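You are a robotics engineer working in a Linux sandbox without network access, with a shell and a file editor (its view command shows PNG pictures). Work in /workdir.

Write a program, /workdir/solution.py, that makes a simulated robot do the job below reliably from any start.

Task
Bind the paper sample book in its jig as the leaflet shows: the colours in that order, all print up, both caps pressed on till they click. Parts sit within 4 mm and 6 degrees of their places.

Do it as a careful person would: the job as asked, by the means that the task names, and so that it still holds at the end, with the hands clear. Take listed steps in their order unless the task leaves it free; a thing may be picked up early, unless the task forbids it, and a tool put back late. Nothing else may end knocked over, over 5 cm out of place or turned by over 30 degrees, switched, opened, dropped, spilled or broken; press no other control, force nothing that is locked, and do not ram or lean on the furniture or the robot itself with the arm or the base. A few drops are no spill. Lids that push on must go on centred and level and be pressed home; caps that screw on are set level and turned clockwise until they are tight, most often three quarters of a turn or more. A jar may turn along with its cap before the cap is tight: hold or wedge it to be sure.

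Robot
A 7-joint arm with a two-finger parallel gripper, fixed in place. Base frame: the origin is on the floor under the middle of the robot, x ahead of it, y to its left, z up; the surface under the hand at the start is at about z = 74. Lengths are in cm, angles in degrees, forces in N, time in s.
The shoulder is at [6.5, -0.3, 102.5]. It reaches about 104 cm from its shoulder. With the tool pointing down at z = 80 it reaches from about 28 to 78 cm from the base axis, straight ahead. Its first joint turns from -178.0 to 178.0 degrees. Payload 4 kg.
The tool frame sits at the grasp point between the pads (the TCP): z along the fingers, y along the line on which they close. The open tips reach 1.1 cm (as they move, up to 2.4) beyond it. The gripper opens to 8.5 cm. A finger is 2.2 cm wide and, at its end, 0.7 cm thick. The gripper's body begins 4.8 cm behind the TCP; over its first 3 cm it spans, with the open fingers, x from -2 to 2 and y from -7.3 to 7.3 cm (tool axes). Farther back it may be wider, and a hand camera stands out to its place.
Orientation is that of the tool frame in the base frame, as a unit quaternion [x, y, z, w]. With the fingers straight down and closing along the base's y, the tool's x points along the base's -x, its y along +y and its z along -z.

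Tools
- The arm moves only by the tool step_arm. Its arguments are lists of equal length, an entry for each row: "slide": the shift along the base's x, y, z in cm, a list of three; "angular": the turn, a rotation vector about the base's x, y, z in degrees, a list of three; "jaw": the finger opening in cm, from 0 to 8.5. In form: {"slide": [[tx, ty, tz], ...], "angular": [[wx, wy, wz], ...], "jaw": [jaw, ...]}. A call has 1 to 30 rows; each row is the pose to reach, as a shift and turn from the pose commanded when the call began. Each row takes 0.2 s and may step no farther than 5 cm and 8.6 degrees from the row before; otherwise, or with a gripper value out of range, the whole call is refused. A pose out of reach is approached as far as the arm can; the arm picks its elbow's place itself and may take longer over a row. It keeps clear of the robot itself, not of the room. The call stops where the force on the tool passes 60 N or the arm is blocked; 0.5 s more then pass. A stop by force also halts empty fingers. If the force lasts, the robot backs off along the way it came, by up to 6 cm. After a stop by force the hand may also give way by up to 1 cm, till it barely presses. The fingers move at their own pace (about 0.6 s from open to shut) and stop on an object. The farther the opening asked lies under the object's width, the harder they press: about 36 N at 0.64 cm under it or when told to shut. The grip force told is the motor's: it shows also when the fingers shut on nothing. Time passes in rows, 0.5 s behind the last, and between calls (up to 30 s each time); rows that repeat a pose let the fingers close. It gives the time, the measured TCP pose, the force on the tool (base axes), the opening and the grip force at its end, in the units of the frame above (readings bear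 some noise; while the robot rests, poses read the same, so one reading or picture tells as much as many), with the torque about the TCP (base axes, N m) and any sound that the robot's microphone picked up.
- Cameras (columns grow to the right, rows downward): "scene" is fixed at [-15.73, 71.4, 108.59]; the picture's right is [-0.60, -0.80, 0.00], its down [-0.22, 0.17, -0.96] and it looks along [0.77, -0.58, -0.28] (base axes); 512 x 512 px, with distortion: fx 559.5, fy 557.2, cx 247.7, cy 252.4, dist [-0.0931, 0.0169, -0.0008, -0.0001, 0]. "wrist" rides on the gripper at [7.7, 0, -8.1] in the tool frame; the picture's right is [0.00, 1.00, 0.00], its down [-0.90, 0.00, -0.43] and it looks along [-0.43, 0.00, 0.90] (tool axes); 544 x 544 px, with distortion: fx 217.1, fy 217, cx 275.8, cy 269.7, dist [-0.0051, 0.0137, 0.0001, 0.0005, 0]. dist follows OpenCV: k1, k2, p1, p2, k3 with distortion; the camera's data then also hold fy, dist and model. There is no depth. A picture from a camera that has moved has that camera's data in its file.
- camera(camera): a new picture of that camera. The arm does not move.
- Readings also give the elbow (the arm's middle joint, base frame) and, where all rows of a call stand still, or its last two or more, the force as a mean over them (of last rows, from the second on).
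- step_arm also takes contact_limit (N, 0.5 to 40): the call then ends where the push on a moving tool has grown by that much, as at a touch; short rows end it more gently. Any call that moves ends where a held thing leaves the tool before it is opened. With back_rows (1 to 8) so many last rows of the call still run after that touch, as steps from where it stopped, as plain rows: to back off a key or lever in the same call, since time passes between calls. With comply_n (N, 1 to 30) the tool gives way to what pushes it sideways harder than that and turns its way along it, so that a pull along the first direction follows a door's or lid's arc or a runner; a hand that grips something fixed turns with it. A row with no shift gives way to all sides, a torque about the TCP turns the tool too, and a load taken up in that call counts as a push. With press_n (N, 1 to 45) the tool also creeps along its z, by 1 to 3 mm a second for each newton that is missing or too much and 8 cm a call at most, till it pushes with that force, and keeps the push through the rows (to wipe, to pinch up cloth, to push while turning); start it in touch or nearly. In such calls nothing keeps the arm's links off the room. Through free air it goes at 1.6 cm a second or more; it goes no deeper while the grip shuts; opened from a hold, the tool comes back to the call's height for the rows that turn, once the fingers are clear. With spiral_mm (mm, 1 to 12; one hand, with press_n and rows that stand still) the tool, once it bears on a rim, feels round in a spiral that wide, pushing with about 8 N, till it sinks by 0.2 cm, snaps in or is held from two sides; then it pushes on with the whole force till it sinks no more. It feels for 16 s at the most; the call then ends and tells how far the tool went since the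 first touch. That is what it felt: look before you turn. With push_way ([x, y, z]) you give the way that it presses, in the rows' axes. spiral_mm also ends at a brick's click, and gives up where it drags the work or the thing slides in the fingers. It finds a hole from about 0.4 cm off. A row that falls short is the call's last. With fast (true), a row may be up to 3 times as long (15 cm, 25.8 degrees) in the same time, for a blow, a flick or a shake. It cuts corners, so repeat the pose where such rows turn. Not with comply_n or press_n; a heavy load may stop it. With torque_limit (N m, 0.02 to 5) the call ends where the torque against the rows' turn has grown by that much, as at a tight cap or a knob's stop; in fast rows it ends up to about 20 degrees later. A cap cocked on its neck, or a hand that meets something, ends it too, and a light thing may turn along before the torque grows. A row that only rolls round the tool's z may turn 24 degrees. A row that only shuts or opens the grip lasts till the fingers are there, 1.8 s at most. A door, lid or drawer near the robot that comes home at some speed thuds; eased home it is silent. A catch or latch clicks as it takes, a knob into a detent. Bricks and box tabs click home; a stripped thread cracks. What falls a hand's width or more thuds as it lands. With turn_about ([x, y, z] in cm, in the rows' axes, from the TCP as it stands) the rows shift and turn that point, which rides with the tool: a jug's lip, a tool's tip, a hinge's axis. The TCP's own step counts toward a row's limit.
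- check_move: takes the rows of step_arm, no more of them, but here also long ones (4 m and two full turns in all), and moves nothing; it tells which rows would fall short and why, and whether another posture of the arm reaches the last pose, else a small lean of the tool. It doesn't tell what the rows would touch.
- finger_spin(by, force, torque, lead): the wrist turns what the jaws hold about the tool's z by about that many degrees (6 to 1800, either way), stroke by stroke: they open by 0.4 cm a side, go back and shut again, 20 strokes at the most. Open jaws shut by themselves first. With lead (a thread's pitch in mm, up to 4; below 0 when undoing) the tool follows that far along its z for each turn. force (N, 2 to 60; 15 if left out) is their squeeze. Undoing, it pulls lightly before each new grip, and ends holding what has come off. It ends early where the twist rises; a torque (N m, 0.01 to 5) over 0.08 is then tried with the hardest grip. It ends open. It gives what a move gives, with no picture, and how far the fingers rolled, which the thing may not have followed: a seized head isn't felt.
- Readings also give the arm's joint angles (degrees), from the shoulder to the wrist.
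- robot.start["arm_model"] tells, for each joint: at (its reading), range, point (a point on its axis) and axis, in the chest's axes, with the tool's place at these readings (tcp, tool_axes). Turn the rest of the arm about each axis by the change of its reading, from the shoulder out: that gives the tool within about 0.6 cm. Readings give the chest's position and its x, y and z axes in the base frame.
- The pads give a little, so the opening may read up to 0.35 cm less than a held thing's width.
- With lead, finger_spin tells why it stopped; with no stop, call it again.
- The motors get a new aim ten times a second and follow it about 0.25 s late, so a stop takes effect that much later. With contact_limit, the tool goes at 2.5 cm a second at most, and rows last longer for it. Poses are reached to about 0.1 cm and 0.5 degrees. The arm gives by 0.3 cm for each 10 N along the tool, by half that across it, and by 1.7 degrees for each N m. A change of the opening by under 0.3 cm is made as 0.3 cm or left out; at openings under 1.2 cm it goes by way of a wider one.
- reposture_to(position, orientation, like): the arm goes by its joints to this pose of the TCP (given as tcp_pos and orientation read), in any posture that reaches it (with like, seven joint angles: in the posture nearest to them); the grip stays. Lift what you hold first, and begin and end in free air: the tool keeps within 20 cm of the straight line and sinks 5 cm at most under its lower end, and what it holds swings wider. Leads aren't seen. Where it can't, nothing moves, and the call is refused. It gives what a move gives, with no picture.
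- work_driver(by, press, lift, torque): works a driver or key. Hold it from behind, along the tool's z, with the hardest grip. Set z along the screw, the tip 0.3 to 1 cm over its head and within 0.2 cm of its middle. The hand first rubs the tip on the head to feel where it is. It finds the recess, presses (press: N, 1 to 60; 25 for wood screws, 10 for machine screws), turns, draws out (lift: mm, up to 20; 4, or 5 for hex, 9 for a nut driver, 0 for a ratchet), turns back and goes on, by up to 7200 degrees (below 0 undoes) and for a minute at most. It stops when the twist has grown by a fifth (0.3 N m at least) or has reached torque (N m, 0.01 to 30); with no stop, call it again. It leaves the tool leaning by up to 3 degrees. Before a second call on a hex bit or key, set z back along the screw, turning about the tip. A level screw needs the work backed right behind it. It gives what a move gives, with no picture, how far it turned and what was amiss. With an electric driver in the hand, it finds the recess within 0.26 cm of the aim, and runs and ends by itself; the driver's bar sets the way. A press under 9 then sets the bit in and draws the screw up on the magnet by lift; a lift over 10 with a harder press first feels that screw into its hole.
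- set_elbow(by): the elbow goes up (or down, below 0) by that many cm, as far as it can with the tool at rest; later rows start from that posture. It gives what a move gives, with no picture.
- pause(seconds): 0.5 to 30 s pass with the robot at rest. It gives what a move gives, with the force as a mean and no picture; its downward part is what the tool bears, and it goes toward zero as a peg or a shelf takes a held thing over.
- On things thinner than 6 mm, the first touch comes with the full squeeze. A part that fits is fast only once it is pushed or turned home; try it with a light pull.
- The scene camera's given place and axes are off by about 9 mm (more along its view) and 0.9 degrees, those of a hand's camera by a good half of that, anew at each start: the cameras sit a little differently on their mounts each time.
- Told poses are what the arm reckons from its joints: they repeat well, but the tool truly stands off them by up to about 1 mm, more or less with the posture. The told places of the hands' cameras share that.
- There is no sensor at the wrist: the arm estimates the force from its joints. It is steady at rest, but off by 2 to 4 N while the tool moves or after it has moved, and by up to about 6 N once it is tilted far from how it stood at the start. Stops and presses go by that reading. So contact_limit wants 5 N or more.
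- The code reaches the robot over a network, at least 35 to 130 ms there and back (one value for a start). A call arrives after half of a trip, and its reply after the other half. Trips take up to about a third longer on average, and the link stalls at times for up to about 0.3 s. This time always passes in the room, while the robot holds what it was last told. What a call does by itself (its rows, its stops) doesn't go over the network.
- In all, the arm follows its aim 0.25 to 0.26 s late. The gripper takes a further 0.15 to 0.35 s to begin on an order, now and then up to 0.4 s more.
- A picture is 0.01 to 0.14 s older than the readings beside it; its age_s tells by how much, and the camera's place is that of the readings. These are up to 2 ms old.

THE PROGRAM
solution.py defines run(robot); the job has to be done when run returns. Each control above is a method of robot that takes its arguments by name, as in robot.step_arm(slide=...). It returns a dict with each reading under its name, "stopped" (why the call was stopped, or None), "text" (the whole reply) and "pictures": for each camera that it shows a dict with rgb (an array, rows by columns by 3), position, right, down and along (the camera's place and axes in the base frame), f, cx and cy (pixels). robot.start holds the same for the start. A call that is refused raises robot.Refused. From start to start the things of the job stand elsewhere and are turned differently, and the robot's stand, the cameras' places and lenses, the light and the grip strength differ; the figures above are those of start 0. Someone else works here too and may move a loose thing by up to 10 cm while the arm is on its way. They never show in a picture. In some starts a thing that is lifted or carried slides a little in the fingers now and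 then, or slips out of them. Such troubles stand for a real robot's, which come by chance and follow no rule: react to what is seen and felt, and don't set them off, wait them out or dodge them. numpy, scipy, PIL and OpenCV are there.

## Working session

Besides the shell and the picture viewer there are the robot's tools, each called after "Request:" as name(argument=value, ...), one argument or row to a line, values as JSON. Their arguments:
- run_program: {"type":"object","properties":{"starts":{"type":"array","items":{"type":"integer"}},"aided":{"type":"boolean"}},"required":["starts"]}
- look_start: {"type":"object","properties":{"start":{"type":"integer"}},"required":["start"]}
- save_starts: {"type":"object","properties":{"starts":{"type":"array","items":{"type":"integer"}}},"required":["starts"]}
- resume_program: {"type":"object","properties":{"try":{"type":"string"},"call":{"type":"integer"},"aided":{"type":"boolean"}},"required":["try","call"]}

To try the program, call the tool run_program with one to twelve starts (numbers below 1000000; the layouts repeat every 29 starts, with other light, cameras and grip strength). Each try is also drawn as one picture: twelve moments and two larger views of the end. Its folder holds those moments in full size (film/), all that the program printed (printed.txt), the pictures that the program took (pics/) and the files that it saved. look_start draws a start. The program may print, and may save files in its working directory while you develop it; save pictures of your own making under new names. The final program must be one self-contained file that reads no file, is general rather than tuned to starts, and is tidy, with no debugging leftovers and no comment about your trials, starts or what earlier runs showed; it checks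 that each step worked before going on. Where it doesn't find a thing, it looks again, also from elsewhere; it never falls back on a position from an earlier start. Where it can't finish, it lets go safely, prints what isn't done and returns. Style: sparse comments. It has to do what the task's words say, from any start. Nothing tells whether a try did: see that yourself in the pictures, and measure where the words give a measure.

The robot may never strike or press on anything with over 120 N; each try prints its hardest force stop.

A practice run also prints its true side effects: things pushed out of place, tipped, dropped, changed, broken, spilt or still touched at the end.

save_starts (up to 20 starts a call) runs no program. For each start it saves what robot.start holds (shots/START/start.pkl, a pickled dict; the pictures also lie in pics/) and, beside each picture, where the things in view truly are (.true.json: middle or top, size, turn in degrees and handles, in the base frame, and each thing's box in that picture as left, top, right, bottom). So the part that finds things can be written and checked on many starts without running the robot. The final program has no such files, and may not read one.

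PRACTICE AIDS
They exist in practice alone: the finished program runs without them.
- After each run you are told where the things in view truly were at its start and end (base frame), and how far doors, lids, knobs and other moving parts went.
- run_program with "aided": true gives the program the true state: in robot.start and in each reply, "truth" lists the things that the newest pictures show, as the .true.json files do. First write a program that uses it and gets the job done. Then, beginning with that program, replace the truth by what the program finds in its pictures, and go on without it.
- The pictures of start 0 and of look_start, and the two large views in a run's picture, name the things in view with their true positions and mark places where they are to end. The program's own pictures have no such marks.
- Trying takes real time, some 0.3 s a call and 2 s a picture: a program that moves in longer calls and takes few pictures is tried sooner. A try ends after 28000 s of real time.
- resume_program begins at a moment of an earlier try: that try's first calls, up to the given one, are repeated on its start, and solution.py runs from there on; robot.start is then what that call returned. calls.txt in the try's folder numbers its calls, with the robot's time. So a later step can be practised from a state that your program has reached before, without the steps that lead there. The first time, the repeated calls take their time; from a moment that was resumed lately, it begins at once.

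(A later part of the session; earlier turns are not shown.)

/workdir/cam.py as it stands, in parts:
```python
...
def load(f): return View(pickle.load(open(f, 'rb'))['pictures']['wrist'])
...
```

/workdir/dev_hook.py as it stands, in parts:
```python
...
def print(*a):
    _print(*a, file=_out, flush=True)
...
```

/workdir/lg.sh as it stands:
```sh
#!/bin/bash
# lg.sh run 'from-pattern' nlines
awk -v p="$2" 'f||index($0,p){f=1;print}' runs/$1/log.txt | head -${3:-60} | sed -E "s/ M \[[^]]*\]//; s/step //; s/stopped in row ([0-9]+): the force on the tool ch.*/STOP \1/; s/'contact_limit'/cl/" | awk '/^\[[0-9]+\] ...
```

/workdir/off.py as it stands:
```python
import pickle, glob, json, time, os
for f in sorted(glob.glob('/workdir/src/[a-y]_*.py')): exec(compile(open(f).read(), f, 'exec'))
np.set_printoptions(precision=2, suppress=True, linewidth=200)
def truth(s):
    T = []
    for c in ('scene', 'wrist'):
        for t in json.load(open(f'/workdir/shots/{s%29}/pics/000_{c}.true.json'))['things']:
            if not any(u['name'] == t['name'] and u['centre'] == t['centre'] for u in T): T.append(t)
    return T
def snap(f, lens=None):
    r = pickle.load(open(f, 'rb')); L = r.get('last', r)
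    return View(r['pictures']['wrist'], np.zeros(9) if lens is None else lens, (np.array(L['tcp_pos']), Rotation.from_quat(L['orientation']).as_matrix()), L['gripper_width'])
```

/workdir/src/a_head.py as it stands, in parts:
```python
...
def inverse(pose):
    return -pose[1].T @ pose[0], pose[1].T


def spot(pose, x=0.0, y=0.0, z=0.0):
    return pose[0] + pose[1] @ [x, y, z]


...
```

```bash
cd /workdir && ./lg.sh 015_start0 'begin first cap' 130 190; ./lg.sh 015_start8 'begin first cap' 30 190
```

```text
=== begin first cap 450
[451]  592.4 [74.7, -12.63, 88.62] yaw -81.1 tilt 26.7 F [-1.3, -1.8, 0.6] w 8.51 0.0  
[452]  593.3 [73.68, -14.29, 88.66] yaw -88.0 tilt 27.9 F [-1.4, -1.6, 1.5] w 8.51 0.0  
[453]  594.9 [73.75, -14.27, 79.33] yaw -88.0 tilt 28.0 F [-1.8, -0.5, 0.2] w 8.51 0.1  
s109 [455]  596.6 [73.73, -14.3, 88.61] yaw -87.9 tilt 27.9 F [-0.9, -1.0, 1.1] w 8.51 0.0  
[456]  599.5 [67.68, -19.83, 88.63] yaw -17.9 tilt 15.1 F [-0.8, -0.8, 1.8] w 8.51 0.0  
[457]  600.9 [67.68, -19.82, 80.94] yaw -18.0 tilt 15.0 F [1.0, -1.0, -0.2] w 8.51 0.1  
s110 [459]  602.4 [67.69, -19.84, 88.58] yaw -18.0 tilt 15.0 F [-1.7, -1.6, 0.6] w 8.51 0.2  
[460]  605.4 [68.96, -28.35, 88.64] yaw 52.0 tilt 38.0 F [0.4, 1.8, 0.8] w 8.51 0.1  
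[461]  606.9 [69.01, -28.37, 77.91] yaw 51.9 tilt 38.1 F [-1.9, -0.2, 2.9] w 8.51 0.0  
s111 cap shares [0.83 0.87 0.5  0.44 0.39 0.5  0.42 0.62 0.44 0.47 0.57 0.53 0.44 0.57] [ 74.2  -21.85  74.42] [ 0.05 -0.07 -1.  ]
bore [np.float32(-0.4013998), 0.15] True [ 74.18 -21.82  74.63] [-0.  0.  1.] 0.7416666666666667
[463]  609.3 [68.99, -28.3, 88.63] yaw 52.1 tilt 37.9 F [-2.3, -1.2, 0.9] w 8.51 0.0  
[464]  611.4 [72.81, -21.88, 88.68] yaw 42.2 tilt 0.2 F [1.1, -0.9, 1.6] w 2.39 0.2  
[465]  612.6 [73.73, -22.17, 83.66] yaw 42.2 tilt 0.3 F [-0.6, -0.5, 1.6] w 2.39 0.0  
s112 confirm first cap [ 74.18 -21.84  74.63] [-0.01 -0.03 -0.  ] [-0.32  0.07 -0.  ] 0.75
[467]  613.9 [73.76, -22.18, 79.16] yaw 42.2 tilt -0.3 F [-1.0, -0.5, 1.2] w 2.39 0.0  
s113 confirm first cap [ 74.15 -21.84  74.63] [-0.03  0.   -0.  ] [-0.02  0.09 -0.  ] 0.72
[469]  615.0 [73.76, -22.2, 79.2] yaw 42.2 tilt -0.3 F [-1.0, -0.7, 1.2] w 2.39 0.1  
[470] {cl: 8} 617.0 [73.76, -22.21, 76.67] yaw 42.2 tilt -0.3 F [-0.7, -1.1, 2.2] w 2.39 0.1  
[471]  618.9 [73.77, -22.22, 76.7] yaw 42.2 tilt -0.3 F [-0.4, -1.2, 2.5] w 1.6 36.1  
[472]  620.3 [73.7, -22.21, 78.67] yaw 42.2 tilt -0.3 F [-1.2, -0.3, 0.5] w 1.6 36.0  
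s114 held first cap [0.58 0.05 2.06] [ 0.04  0.05 -0.01] [-0.    0.19  0.  ] 0.9
[474]  622.0 [72.5, -21.85, 89.61] yaw 42.2 tilt -0.3 F [-1.6, -0.1, 0.5] w 1.6 35.9  
[475]  626.2 [50.74, 21.72, 89.68] yaw 26.1 tilt -0.2 F [-1.4, 0.0, 2.5] w 1.6 36.0  
[476]  627.1 [50.77, 21.67, 88.09] yaw 26.1 tilt -0.2 F [-0.8, 0.2, 1.2] w 1.6 35.4  
s115 held first cap [0.57 0.08 2.06] [-0.02  0.02 -0.  ] [-0.    0.01  0.  ] 0.91
stub [ 0.05  0.01 -0.2 ] 0.9
[478]  628.2 [51.92, 22.22, 87.86] yaw 26.1 tilt -0.2 F [0.1, -0.3, 2.0] w 1.6 36.0  
[479]  629.2 [51.94, 22.28, 87.38] yaw 26.1 tilt -0.2 F [-0.8, 1.1, 1.8] w 1.6 35.7  
[480]  630.1 [51.88, 22.17, 87.38] yaw 26.1 tilt -0.2 F [-0.3, 0.2, 1.8] w 1.6 35.4  
[481]  631.1 [51.87, 22.17, 87.37] yaw 26.1 tilt -0.2 F [-0.3, 0.1, 2.0] w 1.6 36.1  
[482]  632.1 [51.87, 22.33, 87.37] yaw 26.1 tilt -0.2 F [-0.5, 0.4, 1.4] w 1.6 35.9  
[483] {cl: 6} 634.0 [51.94, 22.37, 87.12] yaw 26.1 tilt -0.2 F [-1.3, -1.5, 1.0] w 1.6 36.0 STOP 6
cap z 0.64019582417599
s116 held first cap [0.58 0.06 2.05] [ 0.01 -0.02 -0.01] [0.   0.19 0.  ] 1.0
[485] {cl: 12} 636.1 [51.94, 22.39, 87.1] yaw 26.1 tilt -0.2 F [-1.3, -0.3, 1.0] w 1.6 35.8 STOP 7
[486]  637.1 [51.89, 22.29, 87.09] yaw 26.1 tilt -0.2 F [-0.9, -0.4, 0.7] w 1.6 35.6  
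cap z 0.6177498432980144
[487] {cl: 18} 640.3 [51.97, 22.38, 86.44] yaw 26.1 tilt 0.2 F [0.2, -1.3, 2.5] w 1.6 36.4 STOP 13
[488]  641.2 [51.9, 22.29, 86.44] yaw 26.1 tilt 0.1 F [-0.7, 0.0, 0.9] w 1.6 35.5  
cap z -0.02894385603030969
[489] {cl: 25} 644.6 [52.14, 22.36, 86.04] yaw 25.8 tilt 0.8 F [-2.4, 1.3, 5.1] w 1.56 36.0 STOP 14
[490]  645.6 [52.14, 22.37, 86.04] yaw 25.8 tilt 0.8 F [-2.3, 1.3, 4.8] w 1.56 35.7  
cap z -0.4213594294689358
s117   searched 0.73 0.87
held first cap [0.44 0.04 1.97] [-0.14 -0.02 -0.08] [  0.   -12.37  -0.  ] 0.87
[492]  648.0 [52.16, 22.37, 85.94] yaw 25.8 tilt 0.8 F [-0.6, 1.6, 2.9] w 3.23 0.0  
[493]  649.6 [52.2, 22.39, 88.96] yaw 25.8 tilt 0.8 F [-1.7, -0.9, 2.1] w 3.23 0.1  
s118 confirm first cap [52.4  22.38 84.23] [-0.03 -0.03  0.01] [ 0.52 -0.2   0.  ] 0.85
[495]  650.7 [52.22, 22.4, 89.14] yaw 25.8 tilt 0.8 F [-2.1, -0.8, 2.0] w 3.23 0.1  
[496]  651.7 [52.53, 22.44, 89.17] yaw 29.9 tilt -0.2 F [0.3, -0.8, 1.9] w 0.0 26.2  
[497]  652.7 [52.49, 22.44, 88.96] yaw 29.9 tilt -0.2 F [-0.3, -1.7, 1.5] w 0.0 27.1  
[498] {cl: 10} 655.1 [52.53, 22.49, 87.44] yaw 29.9 tilt 0.1 F [-3.4, -2.3, 4.2] w 0.0 26.0 STOP 9
cap top 0.5719371621406992 False
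[499] {cl: 25} 658.4 [52.7, 22.56, 87.3] yaw 29.9 tilt 0.4 F [-2.4, -1.7, 6.0] w 0.0 26.0 STOP 14
[500]  659.4 [52.57, 22.52, 87.29] yaw 29.9 tilt 0.4 F [-1.7, -0.9, 5.9] w 0.0 25.9  
[501]  660.8 [52.55, 22.54, 89.54] yaw 29.9 tilt 0.4 F [0.9, -2.1, 1.2] w 0.0 26.9  
=== done first cap
=== begin second cap 501
[502]  664.6 [64.73, 6.34, 88.53] yaw -69.9 tilt 17.6 F [-1.8, 0.7, 1.4] w 8.51 0.1  
[503]  665.9 [64.69, 6.33, 80.53] yaw -69.7 tilt 17.5 F [-1.5, -1.8, 2.5] w 8.51 0.0  
s119 [505]  667.4 [64.72, 6.33, 88.55] yaw -70.0 tilt 17.7 F [-2.2, -0.9, 2.0] w 8.51 0.0  
[506]  670.4 [60.38, -0.18, 88.53] yaw 0.0 tilt 14.8 F [0.0, -1.3, 1.6] w 8.51 0.0  
[507]  671.7 [60.33, -0.15, 80.8] yaw 0.0 tilt 14.8 F [-1.5, 0.6, 1.8] w 8.51 0.0  
s120 [509]  673.2 [60.4, -0.09, 88.54] yaw 0.0 tilt 14.8 F [-1.4, -0.8, 1.1] w 8.51 0.0  
[510]  676.2 [64.47, -7.3, 88.55] yaw 70.0 tilt 27.9 F [-0.8, 0.3, 1.1] w 8.51 0.1  
[511]  677.8 [64.43, -7.29, 79.17] yaw 69.9 tilt 27.6 F [0.9, 1.0, 1.3] w 8.51 0.0  
s121 cap shares [0.82 0.82 0.54 0.55 0.59 0.5  0.57 0.53 0.57 0.48 0.54 0.52 0.42 0.54] [67.1  -0.04 75.82] [0.04 0.01 1.  ]
bore [np.float32(-0.3599776), 0.15] True [67.1  -0.04 75.83] [ 0. -0.  1.] 0.8166666666666667
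[513]  680.0 [64.39, -7.33, 88.54] yaw 69.9 tilt 27.5 F [-0.6, -0.5, 2.2] w 8.51 0.0  
[514]  682.0 [66.95, -0.13, 88.5] yaw 44.9 tilt -0.3 F [-1.1, -0.2, 1.8] w 3.15 0.1  
[515]  683.2 [66.93, -0.09, 84.8] yaw 44.9 tilt -0.3 F [-1.6, -1.7, 0.8] w 3.15 0.1  
s122 confirm second cap [67.07 -0.05 75.83] [-0.02 -0.    0.  ] [ 0.07 -0.13 -0.  ] 0.8
[517]  684.7 [66.88, -0.09, 80.27] yaw 44.9 tilt -0.3 F [-2.2, -1.1, 2.0] w 3.15 0.0  
s123 confirm second cap [67.11  0.03 75.83] [ 0.04  0.08 -0.  ] [0.05 0.02 0.  ] 0.41
second cap: the second cap is not where it was
s124 [520]  686.5 [66.91, -0.09, 91.56] yaw 44.9 tilt -0.3 F [-2.3, 0.5, 2.4] w 3.15 0.1  
[521]  690.6 [64.62, 6.4, 88.54] yaw -70.0 tilt 17.6 F [-0.3, -1.5, 0.5] w 8.51 0.1  
[522]  692.0 [64.53, 6.36, 80.48] yaw -70.0 tilt 17.6 F [-1.6, -2.1, 1.5] w 8.51 0.0  
s125 [524]  693.5 [64.62, 6.39, 88.54] yaw -69.9 tilt 17.5 F [-0.7, -1.7, 1.6] w 8.51 0.0  
[525]  696.5 [60.27, -0.14, 88.57] yaw -0.1 tilt 14.6 F [-0.5, -1.1, 0.5] w 8.51 0.1  
[526]  697.9 [60.23, -0.13, 80.81] yaw -0.1 tilt 14.5 F [-0.4, 0.3, 2.2] w 8.51 0.0  
s126 [528]  699.3 [60.33, -0.11, 88.58] yaw -0.1 tilt 14.6 F [-1.5, -0.2, 0.7] w 8.51 0.1  
[529]  702.3 [64.32, -7.21, 88.54] yaw 70.1 tilt 27.8 F [-0.6, -0.2, 1.4] w 8.51 0.0  
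[530]  703.9 [64.31, -7.28, 79.2] yaw 69.9 tilt 27.9 F [-1.5, -1.6, 2.4] w 8.51 0.0  
s127 [532]  705.6 [64.28, -7.27, 88.51] yaw 69.9 tilt 27.9 F [-0.1, 0.8, 1.4] w 8.51 0.0  
[533]  710.6 [62.2, 12.84, 88.59] yaw -69.9 tilt 37.5 F [-2.6, -2.1, 0.3] w 8.51 0.1  
[534]  711.6 [62.21, 12.8, 88.45] yaw -69.9 tilt 37.5 F [-2.7, -2.3, 1.1] w 8.51 0.0  
s128 [536]  712.6 [62.21, 12.81, 88.55] yaw -69.9 tilt 37.5 F [-3.4, -2.6, 1.2] w 8.51 0.0  
[537]  715.6 [59.26, -0.1, 92.79] yaw 0.1 tilt 14.7 F [-0.6, -0.4, 1.2] w 8.51 0.0  
s129 [539]  718.7 [62.18, -13.0, 88.5] yaw 70.0 tilt 37.9 F [-2.0, 0.0, 0.7] w 8.51 0.1  
[540]  719.6 [62.18, -13.0, 88.5] yaw 69.9 tilt 37.8 F [-2.0, 0.2, 0.5] w 8.51 0.1  
s130 [542]  720.8 [62.18, -13.0, 88.5] yaw 69.9 tilt 37.8 F [-2.1, 0.3, 0.6] w 8.51 0.1  
[543]  726.3 [69.17, 13.72, 88.54] yaw -63.6 tilt 27.7 F [-3.0, -0.1, 1.9] w 8.51 0.1  
[544]  727.9 [69.22, 13.72, 79.18] yaw -64.2 tilt 27.8 F [0.3, -0.2, 1.0] w 8.51 0.1  
s131 [546]  729.5 [69.25, 13.74, 88.57] yaw -64.0 tilt 27.7 F [-1.4, 0.5, 0.0] w 8.51 0.0  
[547]  732.5 [65.91, 6.21, 88.53] yaw 5.9 tilt 14.9 F [-2.0, -1.7, 1.5] w 8.51 0.2  
[548]  733.9 [65.97, 6.18, 80.84] yaw 5.9 tilt 14.6 F [0.1, -0.3, 1.3] w 8.51 0.2  
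s132 [550]  735.3 [65.87, 6.22, 88.55] yaw 5.9 tilt 14.6 F [-2.9, 0.9, 0.6] w 8.51 0.0  
[551]  738.3 [70.71, -0.55, 88.49] yaw 76.1 tilt 27.7 F [-1.3, -1.5, 2.6] w 8.51 0.1  
[552]  739.9 [70.68, -0.49, 79.22] yaw 76.0 tilt 27.7 F [0.4, -0.6, 2.2] w 8.51 0.1  
s133 cap shares [0.74 0.72 0.6  0.55 0.48 0.49 0.53 0.5  0.56 0.48 0.4  0.6  0.59 0.49] [72.57  7.05 75.87] [0.   0.03 1.  ]
bore [np.float32(-0.3549564), 0.15] True [72.58  7.05 75.84] [0. 0. 1.] 0.75
[554]  742.2 [70.71, -0.5, 88.56] yaw 75.9 tilt 27.7 F [0.4, -0.7, 2.8] w 8.51 0.1  
=== begin first cap 428
[429]  560.6 [72.45, 32.74, 88.56] yaw -26.9 tilt 27.9 F [-2.6, 2.6, 0.1] w 8.51 0.1  
[430]  562.2 [72.42, 32.74, 79.34] yaw -26.9 tilt 27.9 F [-2.3, 2.7, -0.9] w 8.51 0.1  
s101 [432]  563.9 [72.36, 32.77, 88.6] yaw -27.4 tilt 27.8 F [0.1, 2.1, -0.5] w 8.51 0.1  
[433]  566.2 [73.04, 26.81, 88.64] yaw 21.9 tilt 14.8 F [1.1, 1.5, 0.5] w 8.51 0.0  
[434]  567.6 [73.05, 26.84, 80.97] yaw 21.9 tilt 14.9 F [-2.1, 1.8, -1.5] w 8.51 0.1  
s102 [436]  569.1 [73.02, 26.78, 88.65] yaw 21.9 tilt 14.9 F [-2.7, 0.0, -1.1] w 8.51 0.1  
[437]  571.5 [76.67, 22.1, 88.65] yaw 70.9 tilt 28.0 F [0.0, 0.9, 0.2] w 8.51 0.0  
[438]  573.0 [76.65, 22.0, 79.29] yaw 70.9 tilt 27.9 F [-2.1, -0.1, 0.7] w 8.51 0.0  
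s103 cap shares [0.48 0.41 0.37 0.75 0.73 0.3  0.38 0.47 0.31 0.68 0.66 0.32 0.42 0.41] [79.11 29.37 74.74] [0.79 0.6  0.09]
[440]  575.2 [76.64, 22.07, 88.6] yaw 70.9 tilt 27.9 F [-1.0, 1.7, -0.5] w 8.51 0.0  
[441]  577.2 [71.15, 23.3, 88.65] yaw 37.1 tilt 45.0 F [-0.9, 2.1, 1.9] w 8.51 0.0  
[442]  578.8 [71.14, 23.38, 79.17] yaw 37.1 tilt 44.9 F [-1.7, 1.0, 0.2] w 8.51 0.1  
s104 bore [np.float64(0.1), np.float32(0.36190194)] True [79.1  29.38 74.79] [0.79 0.62 0.  ] 0.68125
first cap: there is no way to grip the first cap
s105 [445]  580.9 [71.19, 23.34, 91.67] yaw 37.1 tilt 44.9 F [-1.6, 1.2, -0.8] w 8.51 0.2  
[446]  583.7 [72.31, 32.87, 88.63] yaw -27.3 tilt 28.0 F [-2.1, 0.7, -1.7] w 8.51 0.0  
[447]  585.3 [72.32, 32.92, 79.31] yaw -27.2 tilt 28.0 F [-0.8, 0.5, -1.6] w 8.51 0.0  
s106 [449]  587.0 [72.34, 32.85, 88.65] yaw -27.3 tilt 27.9 F [-2.5, 1.6, -1.3] w 8.51 0.1  
[450]  589.3 [72.95, 26.93, 88.62] yaw 21.8 tilt 14.9 F [0.5, 0.7, -1.4] w 8.51 0.1  
[451]  590.7 [72.94, 26.91, 80.94] yaw 21.8 tilt 14.8 F [-0.5, 0.7, -1.4] w 8.51 0.1  
s107 [453]  592.2 [72.99, 26.91, 88.59] yaw 21.8 tilt 14.9 F [-0.9, 1.5, -1.1] w 8.51 0.0  
[454]  594.6 [76.6, 22.18, 88.65] yaw 70.7 tilt 27.8 F [-0.6, 0.2, 0.5] w 8.51 0.0  
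```

```bash
cd /workdir && cat > t11.py <<'E'
exec(open('off.py').read())
import sys
run=sys.argv[1]
for n in map(int,sys.argv[2:]):
    r=pickle.load(open(f'runs/{run}/snap_{n:03d}.pkl','rb')); L=r['last']
    tool=(np.array(L['tcp_pos']), Rotation.from_quat(L['orientation']).as_matrix())
    for t in r['truth']:
        if 'cap' in t['name']:
            print(n, {k:v for k,v in t.items() if k not in('box','size')}, 'in tool', spot(inverse(tool),*t['centre']))
E
python3 t11.py 015_start5 122 123 129 130; python3 capv.py 015_start5:121,122,123,129,130; ./lg.sh 015_start5 'begin first cap' 200 200 | grep -v '^\[[0-9]*\]  ' | head -50
```

```text
122 {'name': 'brass post cap', 'centre': [61.9, 42.9, 84.3], 'yaw': 26.0, 'tilt': 0, 'foot_top_z': [83.7, 84.9]} in tool [-12.86 -11.63 -27.7 ]
122 {'name': 'brass post cap', 'centre': [34.3, 23.8, 74.6], 'yaw': -106.0, 'tilt': 180, 'foot_top_z': [74.0, 75.2]} in tool [-2.79  0.01  3.66]
123 {'name': 'brass post cap', 'centre': [61.9, 42.9, 84.3], 'yaw': 26.0, 'tilt': 0, 'foot_top_z': [83.7, 84.9]} in tool [-12.53 -11.65 -27.9 ]
123 {'name': 'brass post cap', 'centre': [34.3, 23.8, 76.6], 'yaw': -105.0, 'tilt': 180, 'foot_top_z': [76.0, 77.2]} in tool [-0.76  0.01  2.28]
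130 {'name': 'brass post cap', 'centre': [61.9, 42.9, 84.3], 'yaw': 26.0, 'tilt': 0, 'foot_top_z': [83.7, 84.9]} in tool [-12.14 -11.75 -27.6 ]
130 {'name': 'brass post cap', 'centre': [34.6, 24.2, 76.5], 'yaw': -103.0, 'tilt': 179, 'foot_top_z': [75.9, 77.1]} in tool [-0.9  -0.04  2.28]
=== begin first cap 418
s101 [422]  562.1 [59.23, 4.57, 88.67] yaw -72.5 tilt 27.9 F [-0.4, 2.1, -2.3] w 8.53 0.0  
s102 [426]  567.9 [54.82, -2.4, 88.62] yaw -2.8 tilt 14.9 F [2.1, 1.5, -0.3] w 8.53 0.2  
s103 cap shares [0.56 0.48 0.37 0.69 0.48 0.32 0.49 0.41 0.33 0.78 0.68 0.41 0.42 0.44] [61.46 -2.66 74.87] [-0.79 -0.6   0.07]
s104 bore [np.float64(0.1), np.float32(0.58852667)] True [61.51 -2.65 74.82] [-0.76 -0.65  0.  ] 0.70625
s105 confirm first cap [61.47 -2.6  74.91] [-0.04  0.05  0.09] [-0.38  0.44 -0.06] 0.57
s106 confirm first cap [61.47 -2.61 74.91] [ 0.   -0.01  0.  ] [-0.33  0.39  0.16] 0.7
[441] {cl: 8} 589.2 [60.65, -3.34, 76.67] yaw 40.7 tilt 53.6 F [1.5, 1.7, 2.7] w 3.2 0.0  
s107 held first cap [-0.8   0.02  1.92] [-0.04  0.02 -0.01] [ 0.   -0.72 -0.  ] 0.91
[449] {cl: 6} 607.2 [20.39, 52.19, 77.85] yaw 45.1 tilt -34.4 F [-1.1, 2.0, -0.6] w 1.56 42.1 STOP 9
s108 [456]  618.7 [11.58, 50.19, 88.6] yaw 5.6 tilt 28.1 F [0.8, 2.5, -0.7] w 8.53 0.1  
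s109 [460]  624.5 [17.51, 44.53, 88.61] yaw 75.5 tilt 15.0 F [1.7, 1.6, -1.5] w 8.53 0.1  
s110 cap shares [0.9  0.92 0.56 0.59 0.78 0.53 0.53 0.62 0.59 0.52 0.7  0.65 0.58 0.53] [19.06 50.94 75.56] [-0.08  0.05 -1.  ]
bore [np.float32(-0.35755748), 0.15] True [19.05 50.94 75.81] [0. 0. 1.] 0.8833333333333333
s111 confirm first cap [19.03 50.91 75.82] [-0.02 -0.03  0.  ] [ 0.36  0.4  -0.  ] 0.82
s112 confirm first cap [19.03 50.93 75.82] [-0.    0.02  0.  ] [ 0.15 -0.32 -0.  ] 0.82
[471] {cl: 8} 640.0 [18.95, 50.54, 77.97] yaw 75.7 tilt 12.2 F [0.3, 1.8, 1.5] w 3.28 0.1  
s113 held first cap [-0.12  0.08  2.23] [-0.04  0.08  0.  ] [ 0.   -0.43  0.  ] 0.9
s114 held first cap [-0.04  0.07  2.23] [ 0.08 -0.02  0.  ] [0.   0.17 0.  ] 0.96
stub [ 0.01  0.06 -0.2 ] 0.9333333333333333
[481] {cl: 6} 654.0 [61.63, 42.73, 86.6] yaw 37.4 tilt 12.4 F [-0.7, 2.3, 4.6] w 1.59 41.9  
cap z 0.0035824895632856624
s115 held first cap [-0.08  0.04  2.23] [-0.04 -0.02 -0.01] [0.  0.3 0. ] 0.96
[483] {cl: 12} 657.0 [61.79, 42.87, 86.62] yaw 37.4 tilt 13.3 F [-1.7, 1.1, 2.6] w 1.59 41.6 STOP 12
cap z 0.028387049816757326
[485] {cl: 18} 661.4 [61.99, 43.08, 86.5] yaw 37.6 tilt 14.4 F [-1.0, -0.9, 2.4] w 1.56 42.2 STOP 14
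cap z -0.07277909227464363
[487] {cl: 25} 666.5 [62.54, 43.66, 86.18] yaw 37.6 tilt 16.4 F [-1.0, 0.8, 23.9] w 1.56 41.4  ['heard: snap']
cap z -0.38528655151684177
s116   searched 0.42 0.86
held first cap [-0.36  0.04  2.46] [-0.28  0.    0.23] [  0.   -12.02  -0.  ] 0.86
s117 confirm first cap [61.85 42.82 84.25] [-0.09 -0.05  0.  ] [ 0.35 -0.17  0.  ] 0.88
[496] {cl: 10} 679.0 [61.82, 42.83, 87.23] yaw 30.0 tilt 0.4 F [-0.3, 1.7, 5.7] w 0.0 32.2  
cap top 0.37453714784058434 True
=== done first cap
=== begin second cap 497
s118 [501]  687.7 [27.7, 27.59, 88.52] yaw -30.1 tilt 28.1 F [0.7, 2.3, -1.2] w 8.53 0.0  
s119 [505]  693.5 [30.03, 20.12, 88.5] yaw 39.6 tilt 5.2 F [-0.4, 2.2, -2.2] w 8.53 0.1  
s120 cap shares [0.94 0.78 0.44 0.44 0.41 0.42 0.51 0.5  0.52 0.5  0.41 0.41 0.46 0.43] [34.33 23.78 74.92] [ 0.01 -0.02  1.  ]
bore [np.float32(0.47271258), 0.15] True [34.33 23.78 74.64] [-0.  0. -1.] 0.9583333333333334
s121 confirm second cap [34.34 23.78 74.64] [0.   0.01 0.  ] [0.06 0.06 0.  ] 0.75
s122 confirm second cap [34.31 23.78 74.64] [-0.02 -0.    0.  ] [-0.16  0.13  0.  ] 0.78
[516] {cl: 8} 711.1 [35.1, 24.99, 76.53] yaw -125.1 tilt 55.1 F [-1.7, 0.2, -2.4] w 3.25 0.0  
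s123   searched 0.76 0.97
held second cap [-1.02 -0.04  2.91] [-0.29 -0.04  0.65] [ 0.   12.26  0.  ] 0.97
second cap: there is no place to set the cap down
[523] {cl: 6} 722.0 [35.03, 24.93, 77.04] yaw -124.8 tilt 42.9 F [-0.7, 2.4, -1.5] w 1.52 41.4  
s124 [527]  727.0 [35.02, 24.98, 91.52] yaw -124.8 tilt 42.9 F [-0.5, 1.4, -3.8] w 2.4 0.1  
s125 [532]  742.0 [27.8, 27.83, 88.54] yaw -30.0 tilt 28.0 F [0.7, 2.1, -2.5] w 8.53 0.0  
s126 [536]  747.8 [30.09, 20.31, 88.52] yaw 39.9 tilt 5.3 F [-0.4, 2.5, -2.0] w 8.53 0.1  
```

View /workdir/v/a.png

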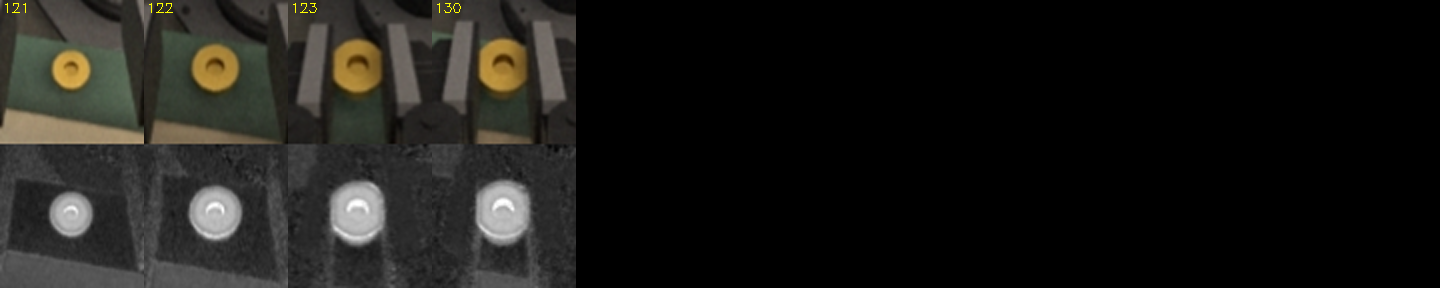

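```bash
cd /workdir && tail -22 runs/015_start5/log.txt | cut -c1-420 | sed -E "s/ M \[[^]]*\]//" | tail -12; ./lg.sh 015_start0 'begin first post' 60 200 | grep -v '^\[[0-9]*\]  ' | head -30
```

```text
[574] snap 135
confirm second cap [34.84 24.5  74.64] [ 0.01 -0.01 -0.  ] [-0.14  0.06 -0.  ] 0.65
[575] step  816.7 [35.62, 25.68, 79.0] yaw -124.8 tilt 54.9 F [-0.5, 0.4, -2.8] w 2.4 0.2  
[576] snap 136
confirm second cap [34.84 24.5  74.64] [0. 0. 0.] [-0.19 -0.01 -0.  ] 0.7
[577] step  817.7 [35.62, 25.68, 79.03] yaw -124.8 tilt 55.5 F [-0.2, 0.5, -2.4] w 2.4 0.1  
[578] step {'contact_limit': 8} 819.8 [35.66, 25.65, 76.94] yaw -124.9 tilt 55.5 F [-1.1, 1.7, 0.3] w 2.36 0.0 stopped in row 7: the force on the tool changed by as much as was asked; the commanded pos 
second cap: something is in the way of the fingers at the second cap
[579] snap 137
[580] step  821.4 [35.56, 25.53, 89.58] yaw -124.9 tilt 55.2 F [-0.1, 2.4, -3.2] w 2.4 0.1  ['out of reach, approached as far as the arm can: row 5 (row 5: joint 6, 7 at its end (1 is at the shoulder); short by 2.1 cm and 0.0 degrees)']
FAILED the arm did not get there (out of reach)
lens [-0.07  0.37 -0.49  0.1  -0.05  0.46 -0.14 -0.01 -0.41] floor 74.00546285215941
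=== begin first post 48
s19 [54]  83.8 [63.54, 6.69, 88.66] yaw -74.1 tilt 38.0 F [-0.3, -1.3, -0.4] w 8.51 0.2  
s20 [57]  90.0 [61.93, -14.73, 88.62] yaw 66.2 tilt 38.0 F [-1.1, 0.6, 0.9] w 8.51 0.0  
s21 post shares [0.9  0.52 0.5  0.49 0.41 0.9  0.49 0.54 0.52 0.49 0.37 0.51 0.47 0.52 0.45] [62.35  0.02 75.23] [-0.  0.  1.]
first post: there is no way to grip the first post
s22 [61]  93.0 [61.92, -14.71, 91.64] yaw 66.2 tilt 38.0 F [-0.9, 0.0, 0.6] w 8.51 0.1  
s23 [66]  101.4 [58.41, 10.79, 88.62] yaw -69.9 tilt 38.0 F [-0.1, -0.2, -0.2] w 8.51 0.1  
s24 [69]  107.4 [58.44, -10.73, 88.57] yaw 70.0 tilt 38.1 F [-0.5, -0.1, 1.5] w 8.51 0.2  
s25 post shares [0.93 0.49 0.54 0.5  0.44 0.86 0.48 0.48 0.5  0.38 0.46 0.41 0.41 0.47 0.48] [66.58 -4.23 75.23] [-0.  0.  1.]
s26 confirm first post [66.59 -4.2  75.23] [ 0.01  0.03 -0.01] [ 0.25 -0.21  0.  ] 0.98
s27 confirm first post [66.57 -4.18 75.22] [-0.03  0.02 -0.01] [-0.02 -0.24 -0.  ] 0.95
[78] {cl: 8} 118.2 [66.48, -4.16, 82.37] yaw -3.9 tilt 0.2 F [-0.4, 0.0, 1.6] w 2.62 0.0  
s28   searched 0.74 0.79
held first post [0.05 0.05 7.18] [-0.    0.05  0.01] [ 0.11 -0.03 -0.  ] 0.74
s29 held first post [-0.02  0.04  7.18] [-0.07 -0.01  0.  ] [ 0.73 -0.68 -0.  ] 0.96
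jig [53.46 16.64 77.32] [-0.05 -0.01 -0.  ] [-0.   -0.   -0.07] 0.99
[87] {cl: 6} 130.5 [52.19, 20.4, 84.56] yaw 40.5 tilt 0.0 F [-0.3, -1.0, 2.5] w 0.61 34.2 STOP 9
foot at [52.19 20.37 77.38] jig [53.46 16.64 77.32]
s30 held first post [-0.    0.02  7.24] [ 0.02 -0.02  0.01] [0.21 0.2  0.  ] 0.89
jig [53.47 16.68 77.32] [ 0.01  0.04 -0.  ] [-0.   -0.    0.02] 1.0
[91] {cl: 6} 135.5 [52.35, 22.4, 83.96] yaw 41.0 tilt 0.1 F [-0.8, -0.7, 2.9] w 0.61 34.4 STOP 9
insert [0. 0. 0.] -0.6073096475425217
s31 
```

```bash
cd /workdir && cat > t12.py <<'E'
import pickle,glob,collections,sys
for run in sorted(glob.glob('runs/0*')):
    seen=collections.defaultdict(list)
    for f in sorted(glob.glob(run+'/snap_*.pkl')):
        r=pickle.load(open(f,'rb'))
        for t in r.get('truth') or []:
            if 'jig' in t['name'] or 'tray' in t['name'] or 'stand' in t['name'] or 'holder' in t['name'] or 'leaflet' in t['name']:
                k=(tuple(t['centre']),t.get('yaw'))
                if k not in seen[t['name']]: seen[t['name']].append(k)
    print(run,{k:v if len(v)>1 else 1 for k,v in seen.items()})
E
python3 t12.py | cut -c1-260 | tail -22; python3 -c "
import json
for t in json.load(open('/workdir/shots/0/pics/000_scene.true.json'))['things']: print({k:v for k,v in t.items() if k not in ('box',)})" | cut -c1-200 | head -20; grep -l 'left the tool' runs/*/log.txt runs/*/printed.txt 2>/dev/null
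```

```text
runs/002_start1 {}
runs/004_start3 {'binding jig': 1, 'sample book leaflet': 1}
runs/005_start3 {'binding jig': 1}
runs/006_start17 {'binding jig': 1}
runs/006_start2 {'binding jig': 1, 'sample book leaflet': 1}
runs/006_start5 {'binding jig': 1}
runs/007_start3 {'binding jig': 1}
runs/008_start3 {'binding jig': 1}
runs/009_start3 {'binding jig': 1}
runs/010_start3 {'binding jig': 1}
runs/011_start5 {'binding jig': 1}
runs/011_start6 {'binding jig': 1}
runs/012_start5 {'binding jig': 1}
runs/012_start6 {'binding jig': 1}
runs/013_start0 {'binding jig': 1}
runs/014_start0 {'binding jig': 1}
runs/014_start3 {'binding jig': 1}
runs/014_start5 {'binding jig': [((57.9, 38.7, 76.3), -151.0), ((57.9, 38.7, 76.3), -150.0)], 'sample book leaflet': [((69.7, 59.6, 87.3), -42.0), ((71.7, 63.1, 87.3), -39.0), ((73.0, 65.1, 87.3), -35.0)]}
runs/014_start8 {'binding jig': 1, 'sample book leaflet': [((80.4, 49.4, 87.3), -45.0), ((81.7, 50.7, 87.3), -42.0)]}
runs/015_start0 {'binding jig': 1}
runs/015_start5 {'binding jig': [((57.9, 38.7, 76.3), -151.0), ((57.9, 38.7, 76.3), -150.0)], 'sample book leaflet': 1}
runs/015_start8 {'binding jig': 1, 'sample book leaflet': 1}
{'name': 'binding jig', 'centre': [53.5, 16.7, 76.3], 'size': [18.0, 9.0, 2.2], 'yaw': -96.0, 'tilt': 0, 'foot_top_z': [75.2, 77.4]}
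{'name': 'grey punched board', 'centre': [37.5, 25.5, 76.0], 'size': [13.5, 5.6, 0.3], 'yaw': -45.0, 'tilt': 0, 'foot_top_z': [75.9, 76.2]}
{'name': 'purple sample pad', 'centre': [81.7, -5.2, 76.2], 'size': [13.5, 5.6, 0.7], 'yaw': -45.0, 'tilt': 0, 'foot_top_z': [75.9, 76.6]}
{'name': 'blue sample pad', 'centre': [39.7, 50.3, 76.2], 'size': [13.5, 5.6, 0.7], 'yaw': -45.0, 'tilt': 0, 'foot_top_z': [75.9, 76.6]}
{'name': 'green sample pad', 'centre': [77.1, 12.8, 76.2], 'size': [13.5, 5.6, 0.7], 'yaw': -45.0, 'tilt': 0, 'foot_top_z': [75.9, 76.6]}
{'name': 'yellow sample pad', 'centre': [26.2, 36.8, 76.2], 'size': [13.5, 5.6, 0.7], 'yaw': -45.0, 'tilt': 0, 'foot_top_z': [75.9, 76.6]}
{'name': 'orange sample pad', 'centre': [70.4, 6.1, 76.2], 'size': [13.5, 5.6, 0.7], 'yaw': -45.0, 'tilt': 0, 'foot_top_z': [75.9, 76.6]}
{'name': 'red sample pad', 'centre': [44.3, 32.2, 76.2], 'size': [13.5, 5.6, 0.7], 'yaw': -45.0, 'tilt': 0, 'foot_top_z': [75.9, 76.6]}
{'name': 'pink sample pad', 'centre': [88.5, 1.5, 76.2], 'size': [13.5, 5.6, 0.7], 'yaw': -45.0, 'tilt': 0, 'foot_top_z': [75.9, 76.6]}
{'name': 'white sample pad', 'centre': [33.0, 43.6, 76.2], 'size': [13.5, 5.6, 0.7], 'yaw': -45.0, 'tilt': 0, 'foot_top_z': [75.9, 76.6]}
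{'name': 'black title board', 'centre': [51.0, 39.0, 76.0], 'size': [13.5, 5.6, 0.3], 'yaw': -45.0, 'tilt': 0, 'foot_top_z': [75.9, 76.2]}
{'name': 'brass binding post', 'centre': [62.3, 0.1, 79.0], 'size': [1.6, 1.6, 7.6], 'yaw': -45.0, 'tilt': 0, 'foot_top_z': [75.2, 82.8]}
{'name': 'brass binding post', 'centre': [66.5, -4.2, 79.0], 'size': [1.6, 1.6, 7.6], 'yaw': -45.0, 'tilt': 0, 'foot_top_z': [75.2, 82.8]}
{'name': 'brass post cap', 'centre': [74.1, -21.8, 74.6], 'size': [1.6, 1.6, 1.2], 'yaw': -100.0, 'tilt': 0, 'foot_top_z': [74.0, 75.2]}
{'name': 'brass post cap', 'centre': [67.0, 0.0, 75.8], 'size': [1.6, 1.6, 1.2], 'yaw': 2.0, 'tilt': 0, 'foot_top_z': [75.2, 76.4]}
runs/007_start3/printed.txt
```

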